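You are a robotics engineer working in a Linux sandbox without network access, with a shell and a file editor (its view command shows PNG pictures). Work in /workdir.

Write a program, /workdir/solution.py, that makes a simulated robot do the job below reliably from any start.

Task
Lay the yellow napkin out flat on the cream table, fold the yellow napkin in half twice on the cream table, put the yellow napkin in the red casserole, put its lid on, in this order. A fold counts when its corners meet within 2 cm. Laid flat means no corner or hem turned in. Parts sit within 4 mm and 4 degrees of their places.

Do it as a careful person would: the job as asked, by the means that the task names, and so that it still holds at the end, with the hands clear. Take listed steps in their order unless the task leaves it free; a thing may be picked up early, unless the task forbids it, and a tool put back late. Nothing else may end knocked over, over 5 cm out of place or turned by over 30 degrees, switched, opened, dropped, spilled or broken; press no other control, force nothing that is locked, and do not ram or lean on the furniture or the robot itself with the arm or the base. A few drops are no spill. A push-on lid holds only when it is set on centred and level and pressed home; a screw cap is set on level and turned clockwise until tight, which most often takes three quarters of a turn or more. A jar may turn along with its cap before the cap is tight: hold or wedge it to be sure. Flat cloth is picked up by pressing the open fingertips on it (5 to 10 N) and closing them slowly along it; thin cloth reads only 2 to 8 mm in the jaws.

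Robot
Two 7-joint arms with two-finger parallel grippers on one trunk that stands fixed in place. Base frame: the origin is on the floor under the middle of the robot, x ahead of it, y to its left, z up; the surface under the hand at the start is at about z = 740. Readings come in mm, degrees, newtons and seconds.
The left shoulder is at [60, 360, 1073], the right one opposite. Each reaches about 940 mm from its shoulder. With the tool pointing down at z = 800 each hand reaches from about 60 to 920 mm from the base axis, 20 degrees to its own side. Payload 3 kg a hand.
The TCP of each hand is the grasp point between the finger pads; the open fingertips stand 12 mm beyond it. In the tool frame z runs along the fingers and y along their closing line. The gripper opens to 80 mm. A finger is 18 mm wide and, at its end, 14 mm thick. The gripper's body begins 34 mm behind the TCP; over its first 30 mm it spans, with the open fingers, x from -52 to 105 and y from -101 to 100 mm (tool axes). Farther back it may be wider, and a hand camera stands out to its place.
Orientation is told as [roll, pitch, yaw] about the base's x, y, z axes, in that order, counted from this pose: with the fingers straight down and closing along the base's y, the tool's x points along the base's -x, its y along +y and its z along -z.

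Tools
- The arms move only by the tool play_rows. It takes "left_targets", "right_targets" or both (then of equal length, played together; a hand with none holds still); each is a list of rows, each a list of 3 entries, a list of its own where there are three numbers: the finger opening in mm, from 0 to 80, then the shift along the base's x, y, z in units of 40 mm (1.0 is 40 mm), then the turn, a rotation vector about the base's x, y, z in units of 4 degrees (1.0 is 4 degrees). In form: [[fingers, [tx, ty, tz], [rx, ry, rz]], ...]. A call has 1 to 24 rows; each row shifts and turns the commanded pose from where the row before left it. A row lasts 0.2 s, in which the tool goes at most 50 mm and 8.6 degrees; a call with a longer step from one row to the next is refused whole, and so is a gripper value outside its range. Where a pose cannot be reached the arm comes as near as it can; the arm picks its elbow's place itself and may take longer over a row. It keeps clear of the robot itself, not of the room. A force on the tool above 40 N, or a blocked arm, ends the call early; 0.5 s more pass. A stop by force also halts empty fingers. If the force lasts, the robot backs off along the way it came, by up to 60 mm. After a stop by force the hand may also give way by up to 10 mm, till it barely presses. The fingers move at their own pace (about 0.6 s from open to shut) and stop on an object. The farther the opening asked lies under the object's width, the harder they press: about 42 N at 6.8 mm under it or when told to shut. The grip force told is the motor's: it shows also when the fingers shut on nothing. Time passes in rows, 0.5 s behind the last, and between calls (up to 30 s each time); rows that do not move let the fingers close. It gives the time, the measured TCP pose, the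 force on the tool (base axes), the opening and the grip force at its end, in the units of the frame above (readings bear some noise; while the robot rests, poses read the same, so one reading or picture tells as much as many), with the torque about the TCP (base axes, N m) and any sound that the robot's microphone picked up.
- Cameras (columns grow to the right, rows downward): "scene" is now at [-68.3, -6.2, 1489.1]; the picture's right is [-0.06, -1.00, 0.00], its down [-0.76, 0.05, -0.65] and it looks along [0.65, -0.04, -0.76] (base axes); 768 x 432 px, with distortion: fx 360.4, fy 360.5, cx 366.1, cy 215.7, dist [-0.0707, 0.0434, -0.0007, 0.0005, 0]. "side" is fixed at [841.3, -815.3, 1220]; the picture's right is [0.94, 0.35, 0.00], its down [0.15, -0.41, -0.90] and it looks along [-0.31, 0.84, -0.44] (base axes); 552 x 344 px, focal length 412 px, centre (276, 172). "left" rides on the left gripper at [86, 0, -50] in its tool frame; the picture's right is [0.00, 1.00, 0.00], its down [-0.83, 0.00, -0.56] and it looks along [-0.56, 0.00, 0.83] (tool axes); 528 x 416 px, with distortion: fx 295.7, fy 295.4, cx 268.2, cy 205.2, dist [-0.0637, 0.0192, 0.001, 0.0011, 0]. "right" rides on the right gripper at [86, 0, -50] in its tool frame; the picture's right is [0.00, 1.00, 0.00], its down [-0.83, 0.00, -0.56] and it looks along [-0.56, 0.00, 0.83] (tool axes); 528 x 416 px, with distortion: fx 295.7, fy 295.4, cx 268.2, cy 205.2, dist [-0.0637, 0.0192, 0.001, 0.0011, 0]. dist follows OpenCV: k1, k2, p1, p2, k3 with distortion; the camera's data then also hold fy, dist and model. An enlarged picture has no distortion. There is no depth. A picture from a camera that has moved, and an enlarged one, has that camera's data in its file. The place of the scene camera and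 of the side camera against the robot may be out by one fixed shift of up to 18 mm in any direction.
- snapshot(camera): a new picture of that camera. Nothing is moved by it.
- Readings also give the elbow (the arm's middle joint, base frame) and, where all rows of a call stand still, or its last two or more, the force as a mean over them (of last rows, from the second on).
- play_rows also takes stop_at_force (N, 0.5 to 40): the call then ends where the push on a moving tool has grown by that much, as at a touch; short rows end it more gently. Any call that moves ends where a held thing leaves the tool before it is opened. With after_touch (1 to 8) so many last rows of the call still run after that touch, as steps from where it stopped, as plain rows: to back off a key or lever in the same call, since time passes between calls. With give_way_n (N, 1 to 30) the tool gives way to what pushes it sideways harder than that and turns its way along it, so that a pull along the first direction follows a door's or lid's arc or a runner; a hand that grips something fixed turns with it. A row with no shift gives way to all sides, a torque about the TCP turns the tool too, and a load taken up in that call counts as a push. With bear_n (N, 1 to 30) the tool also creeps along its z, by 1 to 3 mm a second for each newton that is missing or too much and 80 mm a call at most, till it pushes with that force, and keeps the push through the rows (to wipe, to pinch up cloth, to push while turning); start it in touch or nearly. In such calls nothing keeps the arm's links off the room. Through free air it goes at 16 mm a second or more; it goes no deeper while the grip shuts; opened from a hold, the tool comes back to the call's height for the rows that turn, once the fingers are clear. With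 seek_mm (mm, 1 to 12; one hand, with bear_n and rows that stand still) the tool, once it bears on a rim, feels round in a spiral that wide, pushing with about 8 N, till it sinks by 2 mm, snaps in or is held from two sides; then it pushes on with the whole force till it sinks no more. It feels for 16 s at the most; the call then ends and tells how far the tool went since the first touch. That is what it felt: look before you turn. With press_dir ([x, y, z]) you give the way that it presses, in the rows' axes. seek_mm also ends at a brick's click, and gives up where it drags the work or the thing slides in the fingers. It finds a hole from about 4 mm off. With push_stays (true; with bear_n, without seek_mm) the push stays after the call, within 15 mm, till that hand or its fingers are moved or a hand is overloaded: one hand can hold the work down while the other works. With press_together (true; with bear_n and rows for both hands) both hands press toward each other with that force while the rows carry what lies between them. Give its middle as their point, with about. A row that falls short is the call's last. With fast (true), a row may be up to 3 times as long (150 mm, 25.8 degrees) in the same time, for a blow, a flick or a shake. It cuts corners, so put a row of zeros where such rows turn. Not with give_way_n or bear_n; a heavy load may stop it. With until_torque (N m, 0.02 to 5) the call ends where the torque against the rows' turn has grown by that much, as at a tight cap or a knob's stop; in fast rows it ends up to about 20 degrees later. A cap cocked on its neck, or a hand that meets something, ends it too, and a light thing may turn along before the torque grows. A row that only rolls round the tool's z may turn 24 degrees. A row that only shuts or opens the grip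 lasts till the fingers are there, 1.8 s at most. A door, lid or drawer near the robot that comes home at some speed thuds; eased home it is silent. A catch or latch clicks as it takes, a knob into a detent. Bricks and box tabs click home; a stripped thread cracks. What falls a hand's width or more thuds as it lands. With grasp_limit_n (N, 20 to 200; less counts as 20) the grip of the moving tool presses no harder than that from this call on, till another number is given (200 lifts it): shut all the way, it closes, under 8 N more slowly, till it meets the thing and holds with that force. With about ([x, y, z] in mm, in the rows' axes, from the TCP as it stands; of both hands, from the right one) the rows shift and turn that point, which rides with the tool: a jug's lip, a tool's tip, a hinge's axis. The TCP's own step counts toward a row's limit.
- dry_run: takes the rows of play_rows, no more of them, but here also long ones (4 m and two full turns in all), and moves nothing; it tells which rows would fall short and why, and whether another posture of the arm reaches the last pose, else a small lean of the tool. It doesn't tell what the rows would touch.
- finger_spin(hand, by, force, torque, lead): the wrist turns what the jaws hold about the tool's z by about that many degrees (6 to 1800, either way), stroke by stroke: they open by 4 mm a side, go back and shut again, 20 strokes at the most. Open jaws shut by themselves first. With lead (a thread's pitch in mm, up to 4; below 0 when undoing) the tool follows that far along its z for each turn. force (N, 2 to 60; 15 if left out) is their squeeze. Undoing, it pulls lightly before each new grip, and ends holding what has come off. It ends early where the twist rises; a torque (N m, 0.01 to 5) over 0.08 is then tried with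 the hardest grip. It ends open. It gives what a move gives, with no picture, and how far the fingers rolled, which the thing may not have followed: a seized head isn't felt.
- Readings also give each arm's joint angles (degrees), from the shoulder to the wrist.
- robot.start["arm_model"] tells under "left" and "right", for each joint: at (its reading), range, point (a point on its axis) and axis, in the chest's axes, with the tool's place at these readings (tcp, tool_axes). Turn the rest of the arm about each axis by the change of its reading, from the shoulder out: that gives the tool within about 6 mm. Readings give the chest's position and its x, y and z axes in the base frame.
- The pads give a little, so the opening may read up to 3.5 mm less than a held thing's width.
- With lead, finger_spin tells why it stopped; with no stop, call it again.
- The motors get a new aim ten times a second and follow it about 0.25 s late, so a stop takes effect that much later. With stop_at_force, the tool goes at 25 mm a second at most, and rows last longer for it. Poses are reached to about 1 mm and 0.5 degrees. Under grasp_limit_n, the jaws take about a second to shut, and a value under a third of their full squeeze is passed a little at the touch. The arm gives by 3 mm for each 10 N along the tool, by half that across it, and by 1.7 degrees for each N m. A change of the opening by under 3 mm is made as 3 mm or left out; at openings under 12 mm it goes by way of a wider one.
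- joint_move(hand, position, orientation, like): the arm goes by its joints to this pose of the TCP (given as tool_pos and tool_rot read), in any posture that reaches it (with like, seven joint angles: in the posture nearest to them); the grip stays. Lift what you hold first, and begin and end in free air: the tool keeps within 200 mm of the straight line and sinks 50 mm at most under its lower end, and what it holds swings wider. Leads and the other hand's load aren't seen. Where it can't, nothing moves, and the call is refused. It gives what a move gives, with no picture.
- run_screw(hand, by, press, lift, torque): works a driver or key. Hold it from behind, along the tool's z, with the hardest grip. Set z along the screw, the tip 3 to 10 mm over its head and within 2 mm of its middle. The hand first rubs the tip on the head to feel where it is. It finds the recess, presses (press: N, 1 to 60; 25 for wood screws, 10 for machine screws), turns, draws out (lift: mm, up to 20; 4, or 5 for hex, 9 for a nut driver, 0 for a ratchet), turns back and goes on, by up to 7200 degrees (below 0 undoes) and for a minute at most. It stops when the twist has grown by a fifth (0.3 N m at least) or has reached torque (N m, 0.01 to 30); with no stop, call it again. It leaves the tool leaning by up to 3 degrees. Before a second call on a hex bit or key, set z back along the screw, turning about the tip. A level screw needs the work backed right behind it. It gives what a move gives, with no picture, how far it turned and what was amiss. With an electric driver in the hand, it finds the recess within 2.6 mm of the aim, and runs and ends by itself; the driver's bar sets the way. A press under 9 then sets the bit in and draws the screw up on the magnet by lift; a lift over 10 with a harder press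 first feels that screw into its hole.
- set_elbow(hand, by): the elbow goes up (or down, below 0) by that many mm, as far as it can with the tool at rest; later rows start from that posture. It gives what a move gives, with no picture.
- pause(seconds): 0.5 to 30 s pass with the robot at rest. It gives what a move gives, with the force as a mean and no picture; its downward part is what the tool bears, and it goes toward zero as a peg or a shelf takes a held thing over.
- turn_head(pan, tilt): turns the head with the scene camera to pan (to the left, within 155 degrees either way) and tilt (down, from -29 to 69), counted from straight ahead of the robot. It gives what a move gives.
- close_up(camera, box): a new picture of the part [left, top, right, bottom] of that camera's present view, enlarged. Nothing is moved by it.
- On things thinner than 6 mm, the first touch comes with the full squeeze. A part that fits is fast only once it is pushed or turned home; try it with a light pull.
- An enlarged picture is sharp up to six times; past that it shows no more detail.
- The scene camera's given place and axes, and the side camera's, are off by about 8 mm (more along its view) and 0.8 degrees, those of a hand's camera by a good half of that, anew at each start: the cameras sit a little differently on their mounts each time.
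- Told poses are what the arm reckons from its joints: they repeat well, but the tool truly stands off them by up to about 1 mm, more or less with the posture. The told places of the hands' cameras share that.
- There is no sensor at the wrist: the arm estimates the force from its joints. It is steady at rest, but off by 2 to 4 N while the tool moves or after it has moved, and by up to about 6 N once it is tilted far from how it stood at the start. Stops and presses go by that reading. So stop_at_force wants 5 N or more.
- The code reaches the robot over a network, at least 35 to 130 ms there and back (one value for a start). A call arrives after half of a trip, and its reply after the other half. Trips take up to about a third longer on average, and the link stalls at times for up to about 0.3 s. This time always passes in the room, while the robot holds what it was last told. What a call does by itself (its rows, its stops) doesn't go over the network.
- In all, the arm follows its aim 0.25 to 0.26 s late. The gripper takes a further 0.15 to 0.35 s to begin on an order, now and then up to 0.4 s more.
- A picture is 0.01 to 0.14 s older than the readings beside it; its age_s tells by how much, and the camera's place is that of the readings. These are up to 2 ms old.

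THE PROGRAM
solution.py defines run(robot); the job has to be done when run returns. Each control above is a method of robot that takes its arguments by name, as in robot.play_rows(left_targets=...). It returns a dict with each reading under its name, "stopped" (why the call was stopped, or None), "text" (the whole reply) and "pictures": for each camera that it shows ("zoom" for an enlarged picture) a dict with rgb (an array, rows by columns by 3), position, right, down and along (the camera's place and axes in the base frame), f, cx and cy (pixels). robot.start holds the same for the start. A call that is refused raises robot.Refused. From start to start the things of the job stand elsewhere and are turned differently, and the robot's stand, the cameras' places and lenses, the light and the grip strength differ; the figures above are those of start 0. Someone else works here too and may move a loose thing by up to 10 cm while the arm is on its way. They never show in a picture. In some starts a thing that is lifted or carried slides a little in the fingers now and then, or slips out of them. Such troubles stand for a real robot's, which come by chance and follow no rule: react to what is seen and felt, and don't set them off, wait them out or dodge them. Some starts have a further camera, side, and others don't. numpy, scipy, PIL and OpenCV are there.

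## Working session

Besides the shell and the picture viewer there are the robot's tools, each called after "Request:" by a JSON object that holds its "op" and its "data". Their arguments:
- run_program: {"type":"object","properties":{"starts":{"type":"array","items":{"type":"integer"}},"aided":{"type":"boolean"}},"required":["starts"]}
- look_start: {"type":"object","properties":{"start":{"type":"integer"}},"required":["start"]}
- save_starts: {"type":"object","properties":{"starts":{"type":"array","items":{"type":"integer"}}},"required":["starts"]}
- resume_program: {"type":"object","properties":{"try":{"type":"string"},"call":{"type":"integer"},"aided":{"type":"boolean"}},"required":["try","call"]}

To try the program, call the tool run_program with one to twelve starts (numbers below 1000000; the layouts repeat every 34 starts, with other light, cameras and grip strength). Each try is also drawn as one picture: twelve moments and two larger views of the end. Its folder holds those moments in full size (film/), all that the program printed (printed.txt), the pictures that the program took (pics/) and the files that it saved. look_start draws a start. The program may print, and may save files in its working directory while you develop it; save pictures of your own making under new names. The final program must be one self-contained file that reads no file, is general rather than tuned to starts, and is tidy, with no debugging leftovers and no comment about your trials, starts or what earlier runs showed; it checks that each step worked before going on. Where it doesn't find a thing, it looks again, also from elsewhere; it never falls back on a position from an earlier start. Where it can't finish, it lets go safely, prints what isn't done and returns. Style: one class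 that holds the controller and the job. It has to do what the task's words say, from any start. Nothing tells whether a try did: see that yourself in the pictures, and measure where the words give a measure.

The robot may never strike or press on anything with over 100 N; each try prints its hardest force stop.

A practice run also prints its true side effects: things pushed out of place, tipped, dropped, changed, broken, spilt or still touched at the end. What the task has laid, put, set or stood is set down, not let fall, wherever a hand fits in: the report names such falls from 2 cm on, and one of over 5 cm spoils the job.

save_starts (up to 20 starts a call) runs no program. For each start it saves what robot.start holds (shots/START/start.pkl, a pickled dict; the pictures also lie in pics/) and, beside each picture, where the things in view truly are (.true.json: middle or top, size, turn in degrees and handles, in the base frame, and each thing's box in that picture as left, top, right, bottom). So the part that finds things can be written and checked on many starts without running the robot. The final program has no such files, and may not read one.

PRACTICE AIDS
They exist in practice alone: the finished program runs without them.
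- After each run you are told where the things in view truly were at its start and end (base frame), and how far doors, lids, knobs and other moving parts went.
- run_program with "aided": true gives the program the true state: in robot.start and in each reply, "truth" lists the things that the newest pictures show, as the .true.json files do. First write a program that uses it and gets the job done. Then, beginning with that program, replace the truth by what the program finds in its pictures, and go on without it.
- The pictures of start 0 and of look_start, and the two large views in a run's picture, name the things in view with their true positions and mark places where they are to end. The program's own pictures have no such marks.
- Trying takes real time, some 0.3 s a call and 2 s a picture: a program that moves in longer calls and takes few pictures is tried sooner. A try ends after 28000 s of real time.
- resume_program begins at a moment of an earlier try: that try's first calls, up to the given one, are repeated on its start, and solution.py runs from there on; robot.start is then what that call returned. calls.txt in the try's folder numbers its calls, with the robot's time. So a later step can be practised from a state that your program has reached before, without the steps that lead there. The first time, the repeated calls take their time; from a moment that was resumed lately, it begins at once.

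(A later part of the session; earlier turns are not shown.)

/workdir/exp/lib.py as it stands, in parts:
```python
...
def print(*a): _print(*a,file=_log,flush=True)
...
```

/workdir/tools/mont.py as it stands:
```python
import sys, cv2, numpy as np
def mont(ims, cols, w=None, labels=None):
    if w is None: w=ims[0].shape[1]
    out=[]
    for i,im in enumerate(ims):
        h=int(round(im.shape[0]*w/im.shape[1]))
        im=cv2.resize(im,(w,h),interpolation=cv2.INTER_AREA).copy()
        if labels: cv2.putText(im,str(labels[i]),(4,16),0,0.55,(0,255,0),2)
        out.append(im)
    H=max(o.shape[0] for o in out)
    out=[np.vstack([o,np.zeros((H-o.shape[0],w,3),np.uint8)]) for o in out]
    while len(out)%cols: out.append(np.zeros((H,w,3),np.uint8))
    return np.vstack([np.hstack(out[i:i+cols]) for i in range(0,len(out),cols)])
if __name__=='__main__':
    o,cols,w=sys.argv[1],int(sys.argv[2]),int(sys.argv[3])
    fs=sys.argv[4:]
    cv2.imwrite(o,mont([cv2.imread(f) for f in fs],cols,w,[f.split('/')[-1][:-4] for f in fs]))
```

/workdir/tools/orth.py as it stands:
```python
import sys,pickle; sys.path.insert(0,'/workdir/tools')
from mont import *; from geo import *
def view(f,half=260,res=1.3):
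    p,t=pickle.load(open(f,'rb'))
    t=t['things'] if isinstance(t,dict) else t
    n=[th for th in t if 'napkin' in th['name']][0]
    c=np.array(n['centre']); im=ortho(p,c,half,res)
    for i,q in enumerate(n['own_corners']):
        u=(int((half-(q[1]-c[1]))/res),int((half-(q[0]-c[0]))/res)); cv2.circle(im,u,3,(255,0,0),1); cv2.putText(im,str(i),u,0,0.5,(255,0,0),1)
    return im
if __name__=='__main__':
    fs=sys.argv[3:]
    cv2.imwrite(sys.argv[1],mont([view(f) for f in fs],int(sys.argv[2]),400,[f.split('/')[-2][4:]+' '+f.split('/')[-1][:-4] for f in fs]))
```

```bash
cd /workdir; for s in 0 2 4 9; do echo $s; grep -h -E "closed|tight|STOP|NOTE|gaps|flat" runs/010_start$s/log.txt | sed -E 's/\[ ?-?[0-9.]+, -?[0-9.]+, -?[0-9.]+\] F/F/' | cut -c1-150 | tail -n +2 | head -22; done; python3 tools/orth.py view/m0.png 6 runs/010_start{0,2,4,6,9,17}/v*flat*.pkl runs/010_start{0,2,4,6,9,17}/v*fold1*.pkl runs/010_start{0,2,4,6,9,17}/v*fold2*.pkl; python3 -c "
import cv2
i=cv2.imread('view/m0.png'); cv2.imwrite('view/m0.png',cv2.resize(i,None,fx=.75,fy=.75,interpolation=cv2.INTER_AREA))"
```

```text
0
closed left t 37.2 [485.5 389.3 753.9] F [-1.4, -0.7, 5.6] gap 2.0 42.5 None
tight left t 38.9 [485.9 389.  766.4] F [-1.9, -2.0, 2.6] gap 2.0 42.1 None
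  snap 4 flat left [[333, 171, 742], [612, 181, 741], [605, 456, 743], [336, 458, 742]] top 760.0 open 0.9
closed right t 60.9 [362.8 200.8 754. ] F [-0.7, -0.5, 5.9] gap 2.7 5.5 None
closed left t 64.0 [364.8 428.8 753.6] F [-1.8, -0.6, 15.8] gap 0.0 29.3 None
tight right t 65.6 [361.6 199.8 764.3] F [0.1, 0.1, 0.8] gap 2.7 4.9 None
tight left t 65.6 [365.2 429.6 767.2] F [1.2, 1.6, -1.0] gap 0.0 28.8 None
closed left t 74.7 [366.5 429.3 754.3] F [1.3, -0.5, 1.5] gap 2.2 11.1 None
tight left t 76.4 [365.2 429.1 766. ] F [0.0, -1.1, -0.9] gap 2.2 10.3 None
gaps [array([-39.,   4.,  16.]), array([-50., -35.,   6.])]
closed left t 92.2 [535.9 411.8 754.3] F [0.2, 1.7, 7.5] gap 2.0 42.2 None
tight left t 93.9 [532.8 411.8 764.8] F [0.1, 0.9, 0.8] gap 2.0 42.0 None
2
closed left t 37.8 [490.3 387.7 753.6] F [-3.7, -3.3, 15.3] gap 2.0 38.6 None
tight left t 39.5 [489.7 387.9 765.3] F [0.6, -0.4, -0.7] gap 2.0 38.6 None
  snap 4 flat left [[324, 167, 741], [608, 178, 741], [602, 452, 749], [331, 459, 741]] top 762.0 open 0.94
NOTE ['left hand out of reach, approached as far as the arm can: row 11 (row 11: joint 4 at its end (1 is at the shoulder); short by 9.0 mm and 0.0 de
NOTE ['left hand out of reach, approached as far as the arm can: row 1 (row 1: joint 4 at its end (1 is at the shoulder); short by 25.0 mm and 0.0 deg
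closed right t 58.9 [337.5 205.6 772.5] F [0.4, -0.8, 2.0] gap 0.0 29.9 None
closed left t 61.8 [344.7 421.8 801. ] F [0.4, 0.5, -0.5] gap 0.0 30.5 None
tight right t 64.4 [337.8 205.  768.6] F [0.5, -0.9, 1.5] gap 0.0 29.2 None
tight left t 64.4 [345.4 420.7 768. ] F [0.5, -0.3, 0.7] gap 0.0 30.2 None
closed right t 73.7 [338.  205.1 753.8] F [-0.4, -1.5, 5.6] gap 2.2 13.9 None
closed left t 77.5 [345.6 419.2 753.6] F [-2.4, -9.4, 27.8] gap 2.0 33.3 None
tight right t 79.2 [337.2 206.3 768.3] F [-0.7, 6.0, 1.2] gap 2.2 13.9 None
tight left t 79.2 [345.6 419.9 765.6] F [0.9, -8.0, -0.2] gap 2.1 33.1 None
NOTE ['left hand out of reach, approached as far as the arm can: row 2 (row 2: the arm would meet the other arm; short by 9.0 mm and 0.0 degrees)']
STOP stopped in row 1 (left hand): the arm was blocked (arm near the other arm); the commanded pose is now the measured one
gaps [array([-283.,  -10.,    0.]), array([-294.,  -17.,    0.])]
closed left t 89.5 [406.1 415.1 753.8] F [0.0, -0.4, 5.3] gap 1.5 34.6 None
tight left t 91.2 [406.1 415.2 765.7] F [-0.1, -0.7, -1.3] gap 1.5 34.3 None
NOTE ['left hand out of reach, approached as far as the arm can: row 3 (row 3: the arm would meet the other arm; short by 19.0 mm and 0.0 degrees)']
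NOTE ['left hand out of reach, approached as far as the arm can: row 1 (row 1: the arm would meet the other arm; short by 23.0 mm and 0.0 degrees)']
NOTE ['right hand out of reach, approached as far as the arm can: row 1 (row 1: the arm would meet the other arm; short by 29.0 mm and 0.0 degrees)']
4
closed left t 41.5 [486.5 385.2 754.1] F [0.6, 0.3, 6.6] gap 2.2 2.9 None
tight left t 43.3 [486.3 386.5 766.5] F [2.0, 0.1, -0.1] gap 2.2 3.3 None
  snap 4 flat left [[328, 168, 742], [602, 169, 741], [610, 451, 743], [334, 458, 741]] top 756.0 open 0.94
closed right t 64.2 [364.5 183.7 760. ] F [-0.1, -2.1, 6.0] gap 0.0 17.7 None
closed left t 66.1 [370.4 441.6 754.1] F [0.9, -1.4, 3.5] gap 40.0 0.1 stopped in row 1 (left hand): the force on the tool passed its limit at 40 N (t
tight right t 69.2 [364.7 183.7 768.2] F [-0.1, -1.1, 0.9] gap 0.0 18.1 None
tight left t 69.2 [368.5 441.6 768.3] F [1.8, -1.3, -0.6] gap 0.0 18.0 None
closed right t 74.6 [364.7 184.  759.6] F [-0.8, -2.9, 5.2] gap 0.0 15.2 None
closed left t 78.9 [370.3 442.2 754. ] F [3.4, 0.8, 0.3] gap 2.2 23.1 None
tight right t 80.7 [364.3 183.4 767.3] F [0.9, -0.7, 1.0] gap 0.0 15.8 None
tight left t 80.7 [369.7 441.2 767.2] F [2.7, 1.1, -0.7] gap 2.2 23.4 None
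closed right t 85.6 [363.9 183.3 759.6] F [-1.0, -1.4, 5.7] gap 0.0 17.2 None
tight right t 87.4 [364.6 183.2 766.3] F [-0.7, -0.8, 0.7] gap 0.0 17.3 None
gaps [array([-235.,  101.,    1.]), array([-49.,  -7.,   2.])]
closed left t 108.9 [521.5 422.  754.8] F [1.6, -0.1, 8.2] gap 2.5 7.4 None
tight left t 110.8 [520.6 423.2 764.5] F [2.9, -0.1, -1.3] gap 2.5 7.2 None
9
closed left t 42.5 [485.9 385.2 752.8] F [-4.2, -3.1, 6.4] gap 2.7 8.3 None
tight left t 44.5 [486.2 386.4 765.8] F [-3.9, -5.9, -1.6] gap 2.5 7.2 None
  snap 4 flat left [[345, 172, 741], [603, 176, 741], [619, 451, 754], [358, 460, 741]] top 765.0 open 0.86
closed right t 63.9 [591.  213.6 753.5] F [-1.7, -10.3, 5.2] gap 2.1 35.8 None
closed left t 68.0 [605.7 415.3 753. ] F [2.2, 11.3, 7.1] gap 1.7 36.2 None
tight right t 70.2 [589.3 212.2 762.8] F [-0.7, -14.0, -3.9] gap 2.1 35.8 None
tight left t 70.2 [603.8 415.  765.6] F [2.3, 14.8, 1.1] gap 1.7 35.9 None
STOP stopped in row 13 (left hand): the force on the tool passed its limit at 47 N (the readings are from after the stop) (hand on the other arm); the
gaps [array([77., 20.,  3.]), array([ 89., -17.,  21.])]
closed left t 85.8 [444.7 417.1 755.2] F [-1.0, -0.5, 5.6] gap 3.6 19.0 None
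tight left t 87.7 [443.4 417.2 765.4] F [-0.1, 0.0, -2.4] gap 3.1 36.1 None
```

View /workdir/view/m0.png

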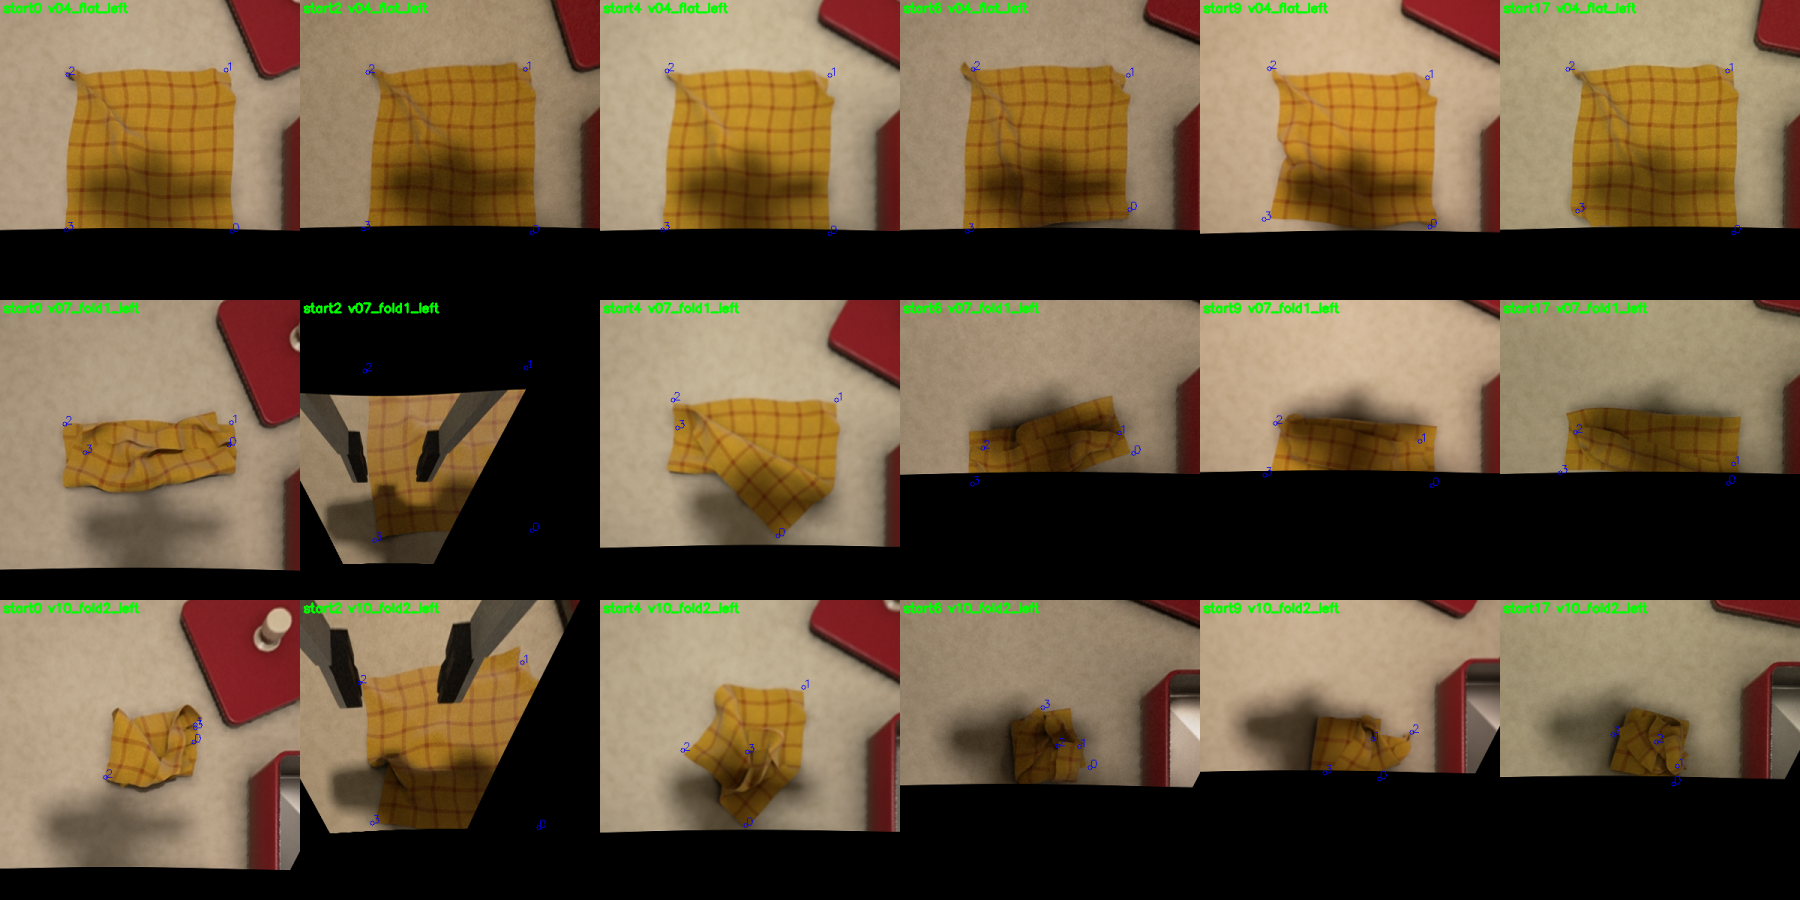

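```bash
cd /workdir && ls && cat exp/lib.py && cat exp/e8.py && cat tools/*.py
```

```text
exp
pics
runs
shots
solution.py
start0
tools
view
import numpy as np, cv2, pickle, time
from scipy.spatial.transform import Rotation as Rot, Slerp
np.set_printoptions(precision=1, suppress=True, linewidth=200)
def rpy(r,p,y): return Rot.from_euler('xyz',[r,p,y],degrees=True)
def yawr(y): return rpy(0,0,y)
class X:
    def __init__(s, robot):
        s.r=robot; s.st=robot.start; s.truth=robot.start.get('truth'); s.n=0
        s.grip={h:min(80,round(s.st[h+'_finger_gap'])) for h in ('left','right')}
        for h in s.grip:
            if s.st[h+'_grasp_force']>5: s.grip[h]=0
            if s.grip[h]>78: s.grip[h]=80
    def upd(s,o):
        if 'left_tool_pos' in o: s.st=o
        if o.get('truth'): s.truth=o['truth']
        return o
    def thing(s,name):
        t=s.truth['things'] if isinstance(s.truth,dict) else s.truth
        for th in t:
            if th['name']==name: return th
    def pos(s,h): return np.array(s.st[h+'_tool_pos'],float)
    def rot(s,h): return rpy(*s.st[h+'_tool_rot'])
    def show(s,tag,h=None):
        for k in ([h] if h else ['left','right']):
            print(tag,k,'t',s.st['t'],s.pos(k),s.st[k+'_tool_rot'],'F',s.st[k+'_force'],'gap',s.st[k+'_finger_gap'],s.st[k+'_grasp_force'],s.st['stopped'])
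    def path(s, step=40, turn=8, **kw):
        """kw left/right: list of (pos,rot,grip) waypoints"""
        W={h:kw.pop(h) for h in ('left','right') if h in kw}
        rows={h:[] for h in W}
        cur={h:(s.pos(h),s.rot(h)) for h in W}
        for i in range(len(next(iter(W.values())))):
            seg={}
            for h in W:
                p,R,g=(tuple(W[h][i])+(None,None))[:3]
                p=cur[h][0] if p is None else np.array(p,float); R=cur[h][1] if R is None else R
                if g is not None: s.grip[h]=g
                seg[h]=(p-cur[h][0],np.degrees((R*cur[h][1].inv()).as_rotvec()))
                cur[h]=(p,R)
            n=max(1,int(np.ceil(max(max(np.linalg.norm(d)/step,np.linalg.norm(w)/turn) for d,w in seg.values())-1e-6)))
            for h,(d,w) in seg.items():
                rows[h]+=[[float(s.grip[h]),(d/n/40).tolist(),(w/n/4).tolist()]]*n
        N=len(next(iter(rows.values())))
        for a in range(0,N,24):
            o=s.upd(s.r.play_rows(**{h+'_targets':rows[h][a:a+24] for h in rows},**kw))
            if o['stopped']: print('STOP',o['stopped']); break
            extra=[l for l in o['text'].split('\n') if not l.startswith(('t:','left_','right_','chest','head','left joints','right joints','stops so far'))]
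            if extra: print('NOTE',extra)
        return o
    def go(s,h,p=None,R=None,g=None,**kw): return s.path(**{h:[(p,R,g)]},**kw)
    def still(s,gr,**kw):
        for h in gr: s.grip[h]=gr[h][-1]
        return s.upd(s.r.play_rows(**{h+'_targets':[[float(g),[0,0,0],[0,0,0]] for g in gr[h]] for h in gr},**kw))
    def snap(s,cam,tag='',box=None):
        o=s.r.snapshot(camera=cam) if box is None else s.r.close_up(camera=cam,box=box)
        s.upd(o)
        p=list(o['pictures'].values())[0]
        s.n+=1
        cv2.imwrite(f'v{s.n:02d}_{tag}_{cam}.png',np.ascontiguousarray(p['rgb'][...,::-1]))
        pickle.dump((p,s.truth),open(f'v{s.n:02d}_{tag}_{cam}.pkl','wb'))
        n=s.thing('yellow napkin') if s.truth else None
        if n: print('  snap',s.n,tag,cam,np.array(n['own_corners']).astype(int).tolist(),'top',n['top_z'],'open',n['lies_open'])
        return p
    def oc(s): return np.array(s.thing('yellow napkin')['own_corners'],float)
    def pinch(s,h,p,yaw,gap=40,f=7,R=None,zs=757,steps=None):
        R=yawr(yaw) if R is None else R
        s.path(**{h:[([p[0],p[1],max(800,min(s.pos(h)[2],850))],R,gap),([p[0],p[1],zs+12],R,gap)]})
        s.go(h,[p[0],p[1],zs],R)
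        s.still({h:[gap]*3},bear_n=f); s.show('bear',h)
        s.still({h:steps or [gap*.66,gap*.33,0,0]},bear_n=f); s.show('closed',h)
    def look(s,h,c,tag,z=1020):
        s.path(**{h:[(s.pos(h)+[0,0,60],None,80),([c[0]-130,c[1],z],yawr(0),80)]})
        return s.snap(h,tag)
def unit(v):
    v=np.array([v[0],v[1],0.]); return v/np.linalg.norm(v)
def ang(v): return np.degrees(np.arctan2(v[1],v[0]))
def wrap(a,m=180,c=0): return (a-c+m/2)%m-m/2+c
def at(p,z): return np.array([p[0],p[1],z],float)
IDX= {(736, 67): 0, (775, 61): 1, (730, 27): 2, (771, -47): 3, (742, 46): 4, (789, -56): 5, (753, 4): 6, (786, -94): 7, (722, 110): 8, (769, 87): 9, (713, 100): 10, (733, 42): 11, (721, 108): 12, (763, -71): 13, (731, -25): 14, (795, 36): 15, (738, 91): 16, (733, 17): 17, (707, 17): 18, (795, 153): 19, (751, 80): 20, (719, 99): 21, (819, 113): 22, (707, 50): 23, (715, 78): 24, (765, 23): 25, (793, 101): 26, (784, -72): 27, (724, 94): 28, (738, -52): 29, (747, 3): 30, (755, 93): 31, (732, 89): 32, (738, 7): 33}
def index(x):
    c=x.thing('red casserole lid')['centre']
    return IDX[min(IDX,key=lambda k:abs(k[0]-c[0])+abs(k[1]-c[1]))]
_log=open('log.txt','w')
_print=print
def print(*a): _print(*a,file=_log,flush=True)
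def fwd(yaw,pitch=-80): return rpy(0,pitch,yaw)
SH={'left':np.array([60,360,1073.]),'right':np.array([60,-360,1073.])}
def wd(h,p,R):
    z=R.apply([0,0,-1]); v=SH[h]-(np.array(p,float)-207*z); a=v@z
    return np.hypot(np.linalg.norm(v-a*z)-88,a)
def lean(h,p,R,axis=None):
    o=unit(np.array(p,float)-SH[h]); ax=np.array([o[1],-o[0],0])
    if axis is not None: ax=axis*np.sign(axis@ax)
    for t in range(0,46):
        Q=Rot.from_rotvec(np.radians(t)*ax)*R
        if wd(h,p,Q)<706: break
    return Q
def W(h,p,R,g=None): return (p,lean(h,p,R),g)
def triangle(x,C):
    oc=x.oc(); d=unit(oc[3]-oc[1]); e=np.array([-d[1],d[0],0]); h='right'
    p=oc[1]+d*33+e*4; yaw=ang(d)-90
    x.pinch(h,p,yaw,36,steps=[0,0,0])
    x.path(right=[(at(p,800),None),([520,-250,1150],None),([520,-60,1310],yawr(0))],
       left=[(None,None),([540,300,1050],yawr(-90)),([540,160,980],fwd(-90))],step=40)
    x.upd(x.r.pause(seconds=0.5)); x.snap('left','hang')
    tip=x.oc()[3]; H=x.pos('right'); L=np.linalg.norm(tip-H); print('L',L)
    R=fwd(-90); a=R.apply([0,0,-1]); g=tip+[0,0,22]+a*4
    x.path(left=[(g-a*80,R,80),(g,R,80)],step=30)
    x.still({'left':[0,0]}); x.show('grab')
    D=L-22; y0=C[1]+235; x0=C[0]-80
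    P=[(x0+240,1060),(x0+240,975),(x0+190,940),(x0+50,790),(x0,764)]
    x.path(left=[([500,g[1]+150,1030],fwd(-90,-45)),([480,D/2+40,1100],yawr(-90))]+[([a,y0+D,b],None) for a,b in P],
           right=[([500,-90,1220],None),([480,-D/2+40,1100],yawr(0))]+[W('right',[a,y0,b],yawr(0)) for a,b in P],step=35)
    x.show('down')
    x.still({'left':[36]*2})
    x.path(left=[(x.pos('left')+[0,0,100],None),([x0+30,y0+D/2+60,1000],yawr(0),80)])
    x.snap('left','tri')
def pinch2(x,P,gap=50,f=6,tries=3):
    """P: hand -> (point, R)"""
    x.path(**{h:[(at(p,max(800,min(x.pos(h)[2],860))),R,gap),(at(p,769),R,gap)] for h,(p,R) in P.items()})
    for t in range(tries):
        x.path(**{h:[(at(p,757),R,gap)] for h,(p,R) in P.items()})
        for h in P:
            x.still({h:[gap]*3},bear_n=f)
            x.still({h:[0,0]},bear_n=f); x.show('closed',h)
        x.path(**{h:[(at(p,768),R)] for h,(p,R) in P.items()},step=15)
        x.still({h:[0,0] for h in P},grasp_limit_n=60+(x.n+t)%7); 
        for h in P: x.show('tight',h)
        P={h:v for h,v in P.items() if x.st[h+'_finger_gap']<0.8}
        if not P: return True
        gap+=6
        x.path(**{h:[(at(p,775),R,gap),(None,R,gap)] for h,(p,R) in P.items()})
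    return False
def spread(x,C,slack=0):
    oc=x.oc(); i=0 if oc[0][0]>oc[2][0] else 2; print('apex',i)
    v=unit(oc[i]-(oc[1]+oc[3])/2); p=oc[i]-v*41
    pinch2(x,{'left':(p,yawr(ang(v)))})
    D=290-47-36+8-slack; y0=C[1]+222; x1=C[0]+160
    P=[(x1-300,1080),(x1-290,1020),(x1-240,985),(x1-50,800),(x1,760)]
    Rr=yawr(45); Rl=yawr(45)
    x.path(left=[(at(p,850),None)]+[([max(a,330) if b>1000 else a,y0+D,b],Rl) for a,b in P],right=[(x.pos('right')+[0,0,90],None)]+[W('right',[max(a,330) if b>1000 else a,y0,b],Rr) for a,b in P],step=30)
    x.show('down'); x.snap('left','down')
    x.path(left=[(x.pos('left')+[8,8,0],None,50),(None,None),(None,None)],right=[(x.pos('right')+[8,-8,0],None,40),(None,None),(None,None)])
    over(x,[x1-120,y0+D/2],'flat')
def over(x,c,tag,z=1080):
    x.path(left=[(x.pos('left')+[0,0,80],None),([c[0]-20,c[1],z],yawr(0),80)],right=[(x.pos('right')+[0,0,80],None),([450,c[1]-420,950],yawr(0),80)])
    x.snap('left',tag)
def run(robot):
    x=X(robot); t0=time.time()
    k=index(x); C=np.array(x.thing('red casserole')['centre'])
    triangle(x,C); spread(x,C)
    oc=x.oc(); c=oc.mean(0); o=np.argsort(oc[:,0]); near=sorted(o[:2],key=lambda i:oc[i][1]); far=sorted(o[2:],key=lambda i:oc[i][1])
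    var={0:0,2:1,4:2,6:0,9:1,17:2}[k]
    src,dst=(near,far) if k in (0,2,4) else (far,near)
    u=unit(oc[dst].mean(0)-oc[src].mean(0)); P={}; T={}
    for h,a,b,s in (('right',src[0],dst[0],1),('left',src[1],dst[1],-1)):
        w=np.array([-u[1],u[0],0]); w*=np.sign(w[1])*s
        if var==0: iu,iw,yaw=29,29,wrap(ang(u+w))          # ridge along the diagonal
        if var==1: iu,iw,yaw=14,38,wrap(ang(u))            # closing along the hem
        if var==2: iu,iw,yaw=36,16,-90*np.sign(-s)         # closing along the fold direction
        P[h]=(oc[a]+u*iu+w*iw,yawr(yaw)); T[h]=oc[b]-u*iu+w*(iw+(0 if var==2 else 12))
    pinch2(x,P)
    way={h:[] for h in P}
    for th in np.linspace(0,np.pi,9)[1:]:
        for h in P:
            s=(1-np.cos(th))/2; q=P[h][0]*(1-s)+T[h]*s
            way[h].append(W(h,at(q,762+105*np.sin(th)),P[h][1]))
    x.path(**way,step=25); x.show('fold1'); x.snap('left','f1held'); x.snap('side','f1held')
    x.still({'left':[50]*2,'right':[50]*2}); over(x,c,'fold1')
    oc=x.oc(); print('gaps',[np.round(oc[a]-oc[b]) for a,b in zip(src,dst)])
    # two-layer pinch at the left short edge
    A=(oc[src[1]]+oc[dst[1]])/2; B=(oc[src[0]]+oc[dst[0]])/2; w=unit(B-A)
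    p=A-u*45+w*33
    pinch2(x,{'left':(p,yawr(wrap(ang(w)+90)))},gap=56,f=8); x.snap('left','two')
    T=B-u*45-w*33; way=[]
    for th in np.linspace(0,np.pi,9)[1:]:
        s=(1-np.cos(th))/2; way.append((at(p*(1-s)+T*s,766+105*np.sin(th)),None))
    x.path(left=way[:3],step=25); x.snap('scene','mid'); x.path(left=way[3:],step=25); x.still({'left':[50]*2}); over(x,c,'fold2')
    print('wall',time.time()-t0)
import numpy as np, cv2
def project(p, X):
    X=np.asarray(X,float); d=X-np.asarray(p['position'])
    z=d@np.asarray(p['along']); x=d@np.asarray(p['right'])/z; y=d@np.asarray(p['down'])/z
    if p.get('dist') is not None:
        k1,k2,p1,p2,k3=p['dist']; r2=x*x+y*y; r=1+k1*r2+k2*r2**2+k3*r2**3
        x,y=x*r+2*p1*x*y+p2*(r2+2*x*x), y*r+p1*(r2+2*y*y)+2*p2*x*y
    return np.stack([p['cx']+p['f']*x,p['cy']+p.get('fy',p['f'])*y],-1)
def ortho(p,c,half=250,res=1.0,z=742):
    n=int(2*half/res)
    g=(np.arange(n)-n/2)*res
    X=np.zeros((n,n,3)); X[...,0]=c[0]-g[:,None]; X[...,1]=c[1]-g[None,:]; X[...,2]=z
    uv=project(p,X).astype(np.float32)
    return cv2.remap(np.ascontiguousarray(p['rgb'][...,::-1]),uv[...,0],uv[...,1],cv2.INTER_CUBIC)
import sys, cv2, numpy as np
def mont(ims, cols, w=None, labels=None):
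    if w is None: w=ims[0].shape[1]
    out=[]
    for i,im in enumerate(ims):
        h=int(round(im.shape[0]*w/im.shape[1]))
        im=cv2.resize(im,(w,h),interpolation=cv2.INTER_AREA).copy()
        if labels: cv2.putText(im,str(labels[i]),(4,16),0,0.55,(0,255,0),2)
        out.append(im)
    H=max(o.shape[0] for o in out)
    out=[np.vstack([o,np.zeros((H-o.shape[0],w,3),np.uint8)]) for o in out]
    while len(out)%cols: out.append(np.zeros((H,w,3),np.uint8))
    return np.vstack([np.hstack(out[i:i+cols]) for i in range(0,len(out),cols)])
if __name__=='__main__':
    o,cols,w=sys.argv[1],int(sys.argv[2]),int(sys.argv[3])
    fs=sys.argv[4:]
    cv2.imwrite(o,mont([cv2.imread(f) for f in fs],cols,w,[f.split('/')[-1][:-4] for f in fs]))
import sys,pickle; sys.path.insert(0,'/workdir/tools')
from mont import *; from geo import *
def view(f,half=260,res=1.3):
    p,t=pickle.load(open(f,'rb'))
    t=t['things'] if isinstance(t,dict) else t
    n=[th for th in t if 'napkin' in th['name']][0]
    c=np.array(n['centre']); im=ortho(p,c,half,res)
    for i,q in enumerate(n['own_corners']):
        u=(int((half-(q[1]-c[1]))/res),int((half-(q[0]-c[0]))/res)); cv2.circle(im,u,3,(255,0,0),1); cv2.putText(im,str(i),u,0,0.5,(255,0,0),1)
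    return im
if __name__=='__main__':
    fs=sys.argv[3:]
    cv2.imwrite(sys.argv[1],mont([view(f) for f in fs],int(sys.argv[2]),400,[f.split('/')[-2][4:]+' '+f.split('/')[-1][:-4] for f in fs]))
```

```bash
cd /workdir && ls runs/010_start0 runs/010_start0/film && cat runs/010_start0/calls.txt | head -150 && cat shots/0/*scene*.true.json 2>/dev/null | head -100; ls shots/0 shots/0/pics
```

```text
runs/010_start0:
calls.txt
film
film.png
log.txt
pics
printed.txt
solution.py
v01_hang_left.pkl
v01_hang_left.png
v02_tri_left.pkl
v02_tri_left.png
v03_down_left.pkl
v03_down_left.png
v04_flat_left.pkl
v04_flat_left.png
v05_f1held_left.pkl
v05_f1held_left.png
v06_f1held_side.pkl
v06_f1held_side.png
v07_fold1_left.pkl
v07_fold1_left.png
v08_two_left.pkl
v08_two_left.png
v09_mid_scene.pkl
v09_mid_scene.png
v10_fold2_left.pkl
v10_fold2_left.png

runs/010_start0/film:
00_0s.png
01_6s.png
02_22s.png
03_30s.png
04_44s.png
05_50s.png
06_67s.png
07_75s.png
08_88s.png
09_93s.png
10_102s.png
11_102s.png
1 3.0 s play_rows
2 3.7 s play_rows
3 4.8 s play_rows
4 6.4 s play_rows
5 11.7 s play_rows
6 12.8 s pause
7 12.8 s snapshot
8 15.0 s play_rows
9 16.7 s play_rows
10 22.2 s play_rows
11 24.9 s play_rows
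12 26.3 s play_rows
13 29.8 s play_rows
14 29.9 s snapshot
15 32.1 s play_rows
16 32.9 s play_rows
17 34.0 s play_rows
18 37.2 s play_rows
19 37.9 s play_rows
20 38.9 s play_rows
21 44.2 s play_rows
22 45.7 s play_rows
23 45.8 s snapshot
24 47.5 s play_rows
25 50.2 s play_rows
26 50.2 s snapshot
27 53.2 s play_rows
28 54.0 s play_rows
29 55.1 s play_rows
30 60.9 s play_rows
31 62.0 s play_rows
32 64.0 s play_rows
33 64.7 s play_rows
34 65.6 s play_rows
35 67.1 s play_rows
36 67.8 s play_rows
37 69.0 s play_rows
38 74.7 s play_rows
39 75.5 s play_rows
40 76.4 s play_rows
41 80.3 s play_rows
42 80.4 s snapshot
43 80.5 s snapshot
44 82.2 s play_rows
45 85.2 s play_rows
46 85.2 s snapshot
47 87.8 s play_rows
48 88.5 s play_rows
49 89.7 s play_rows
50 92.2 s play_rows
51 93.0 s play_rows
52 93.9 s play_rows
53 94.0 s snapshot
54 95.7 s play_rows
55 95.8 s snapshot
56 98.3 s play_rows
57 99.9 s play_rows
58 102.2 s play_rows
59 102.2 s snapshot
shots/0:
pics
start.pkl

shots/0/pics:
000_left.json
000_left.png
000_left.true.json
000_right.json
000_right.png
000_right.true.json
000_scene.json
000_scene.png
000_scene.true.json
000_side.json
000_side.png
000_side.true.json
```

View /workdir/runs/010_start0/film.png

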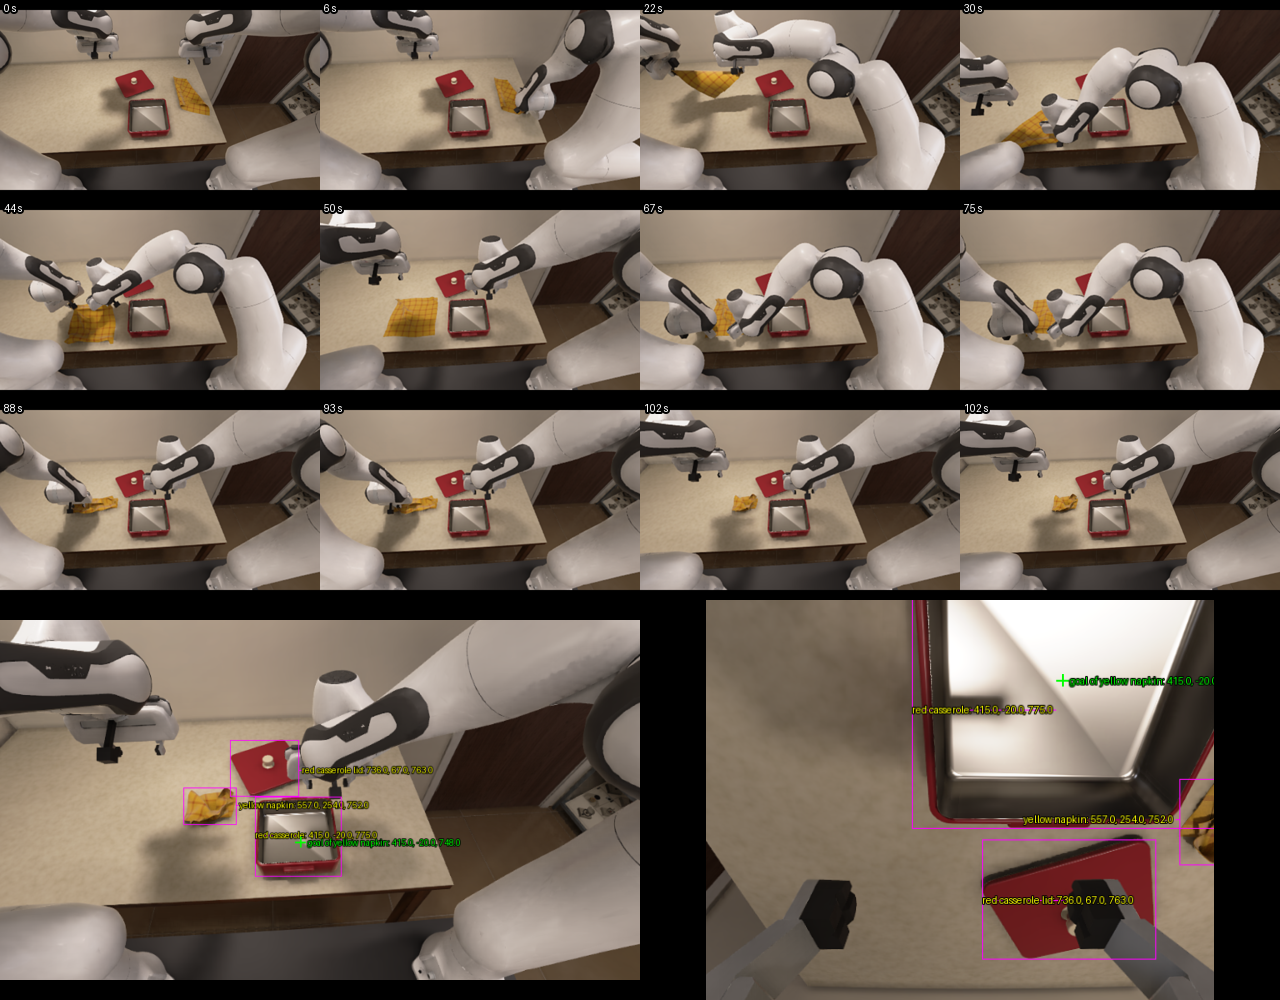

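```bash
cd /workdir && cat shots/0/pics/000_scene.true.json | python3 -c "import json,sys; print(json.dumps(json.load(sys.stdin)))"; cat runs/010_start0/log.txt; python3 tools/orth.py view/m0.png 3 runs/010_start*/v04_flat_left.pkl
```

```text
{"time_s": 0.0, "things": [{"name": "yellow napkin", "centre": [601.0, -295.0, 746.0], "corners": [[483.0, -242.0, 745.0], [427.0, -397.0, 742.0], [759.0, -310.0, 750.0], [794.0, -228.0, 749.0]], "top_z": 768.0, "own_corners": [[530.0, -298.0, 741.0], [427.0, -397.0, 742.0], [607.0, -229.0, 748.0], [794.0, -228.0, 749.0]], "lies_open": 0.53, "box": [416, 159, 503, 253]}, {"name": "cream table", "top": [647.0, 345.0, 740.0], "size": [1560.0, 785.0], "yaw": -90.0}, {"name": "hot box", "top": [415.0, -20.0, 748.0], "size": [202.0, 202.0], "yaw": -90.0}, {"name": "red casserole lid", "centre": [736.0, 67.0, 763.0], "size": [222.0, 222.0, 46.0], "yaw": 24.0, "tilt": 0, "foot_top_z": [740.0, 786.0], "box": [276, 144, 370, 211]}, {"name": "red casserole", "centre": [415.0, -20.0, 775.0], "size": [222.0, 248.0, 70.0], "yaw": -90.0, "tilt": 0, "foot_top_z": [740.0, 810.0], "box": [306, 212, 409, 307]}]}
bear right t 4.8 [ 454.6 -379.3  753.9] [0.0, 0.0, -65.4] F [0.1, 0.6, 1.5] gap 35.6 0.1 None
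closed right t 6.4 [ 455.1 -379.1  753.9] [0.2, -0.2, -65.4] F [0.5, -0.3, 11.6] gap 2.0 41.8 None
  snap 1 hang left [[452, -103, 1078], [530, -75, 1291], [569, 17, 1076], [510, -59, 928]] top 1311.0 open 0.15
L 379.41983342993547
grab left t 16.7 [510.1 -63.2 949.3] [-0.7, -80.4, -89.1] F [-0.3, -0.6, -0.1] gap 1.7 41.5 None
grab right t 16.7 [ 519.4  -60.5 1307.3] [-0.2, 0.1, 0.2] F [0.3, 0.7, -0.4] gap 2.0 41.7 None
down left t 24.9 [334.9 572.9 764.5] [-0.2, 0.2, -89.9] F [1.7, -1.1, 2.9] gap 1.7 41.9 None
down right t 24.9 [335.8 215.2 764.5] [0.0, 0.0, 0.1] F [0.7, 0.9, 0.0] gap 2.0 41.9 None
  snap 2 tri left [[387, 394, 741], [346, 202, 746], [527, 389, 741], [301, 578, 741]] top 772.0 open 0.72
apex 2
closed left t 37.2 [485.5 389.3 753.9] [-0.1, -0.1, -0.3] F [-1.4, -0.7, 5.6] gap 2.0 42.5 None
tight left t 38.9 [485.9 389.  766.4] [-0.1, -0.1, -0.3] F [-1.9, -2.0, 2.6] gap 2.0 42.1 None
down left t 45.7 [574.5 417.7 760.3] [0.4, 0.1, 44.7] F [-0.5, 0.5, 1.3] gap 2.0 42.5 None
down right t 45.7 [574.5 202.  760.8] [-0.2, -0.4, 44.9] F [-0.1, 0.1, 1.3] gap 2.0 42.2 None
  snap 3 down left [[324, 168, 742], [592, 201, 741], [594, 438, 740], [330, 457, 741]] top 764.0 open 0.9
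  snap 4 flat left [[333, 171, 742], [612, 181, 741], [605, 456, 743], [336, 458, 742]] top 760.0 open 0.9
closed right t 60.9 [362.8 200.8 754. ] [-0.2, -0.2, 45.9] F [-0.7, -0.5, 5.9] gap 2.7 5.5 None
closed left t 64.0 [364.8 428.8 753.6] [0.1, -0.1, -44.0] F [-1.8, -0.6, 15.8] gap 0.0 29.3 None
tight right t 65.6 [361.6 199.8 764.3] [0.2, 0.0, 45.9] F [0.1, 0.1, 0.8] gap 2.7 4.9 None
tight left t 65.6 [365.2 429.6 767.2] [0.1, -0.1, -44.0] F [1.2, 1.6, -1.0] gap 0.0 28.8 None
closed left t 74.7 [366.5 429.3 754.3] [-0.2, -0.1, -43.9] F [1.3, -0.5, 1.5] gap 2.2 11.1 None
tight left t 76.4 [365.2 429.1 766. ] [-0.2, -0.1, -44.4] F [0.0, -1.1, -0.9] gap 2.2 10.3 None
fold1 left t 80.3 [576.2 415.1 762.8] [0.2, 0.2, -43.9] F [-0.2, 0.1, 0.1] gap 2.2 10.3 None
fold1 right t 80.3 [582.3 220.7 761.5] [-0.2, 0.3, 45.4] F [1.1, -0.3, 0.0] gap 2.5 5.5 None
  snap 5 f1held left [[550, 201, 758], [605, 175, 741], [603, 463, 741], [547, 427, 742]] top 773.0 open 0.39
  snap 6 f1held side [[550, 201, 758], [605, 175, 741], [603, 463, 741], [547, 427, 742]] top 772.0 open 0.39
  snap 7 fold1 left [[566, 179, 757], [605, 175, 741], [603, 463, 741], [553, 428, 747]] top 773.0 open 0.4
gaps [array([-39.,   4.,  16.]), array([-50., -35.,   6.])]
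closed left t 92.2 [535.9 411.8 754.3] [0.4, 0.1, 1.7] F [0.2, 1.7, 7.5] gap 2.0 42.2 None
tight left t 93.9 [532.8 411.8 764.8] [-0.1, 0.2, 1.7] F [0.1, 0.9, 0.8] gap 2.0 42.0 None
  snap 8 two left [[567, 179, 752], [602, 176, 741], [593, 463, 741], [577, 449, 768]] top 772.0 open 0.38
  snap 9 mid scene [[568, 179, 753], [602, 176, 741], [504, 396, 741], [555, 378, 860]] top 867.0 open 0.29
  snap 10 fold2 left [[571, 178, 753], [601, 176, 741], [510, 331, 741], [596, 176, 769]] top 787.0 open 0.22
wall 247.96478247642517
```

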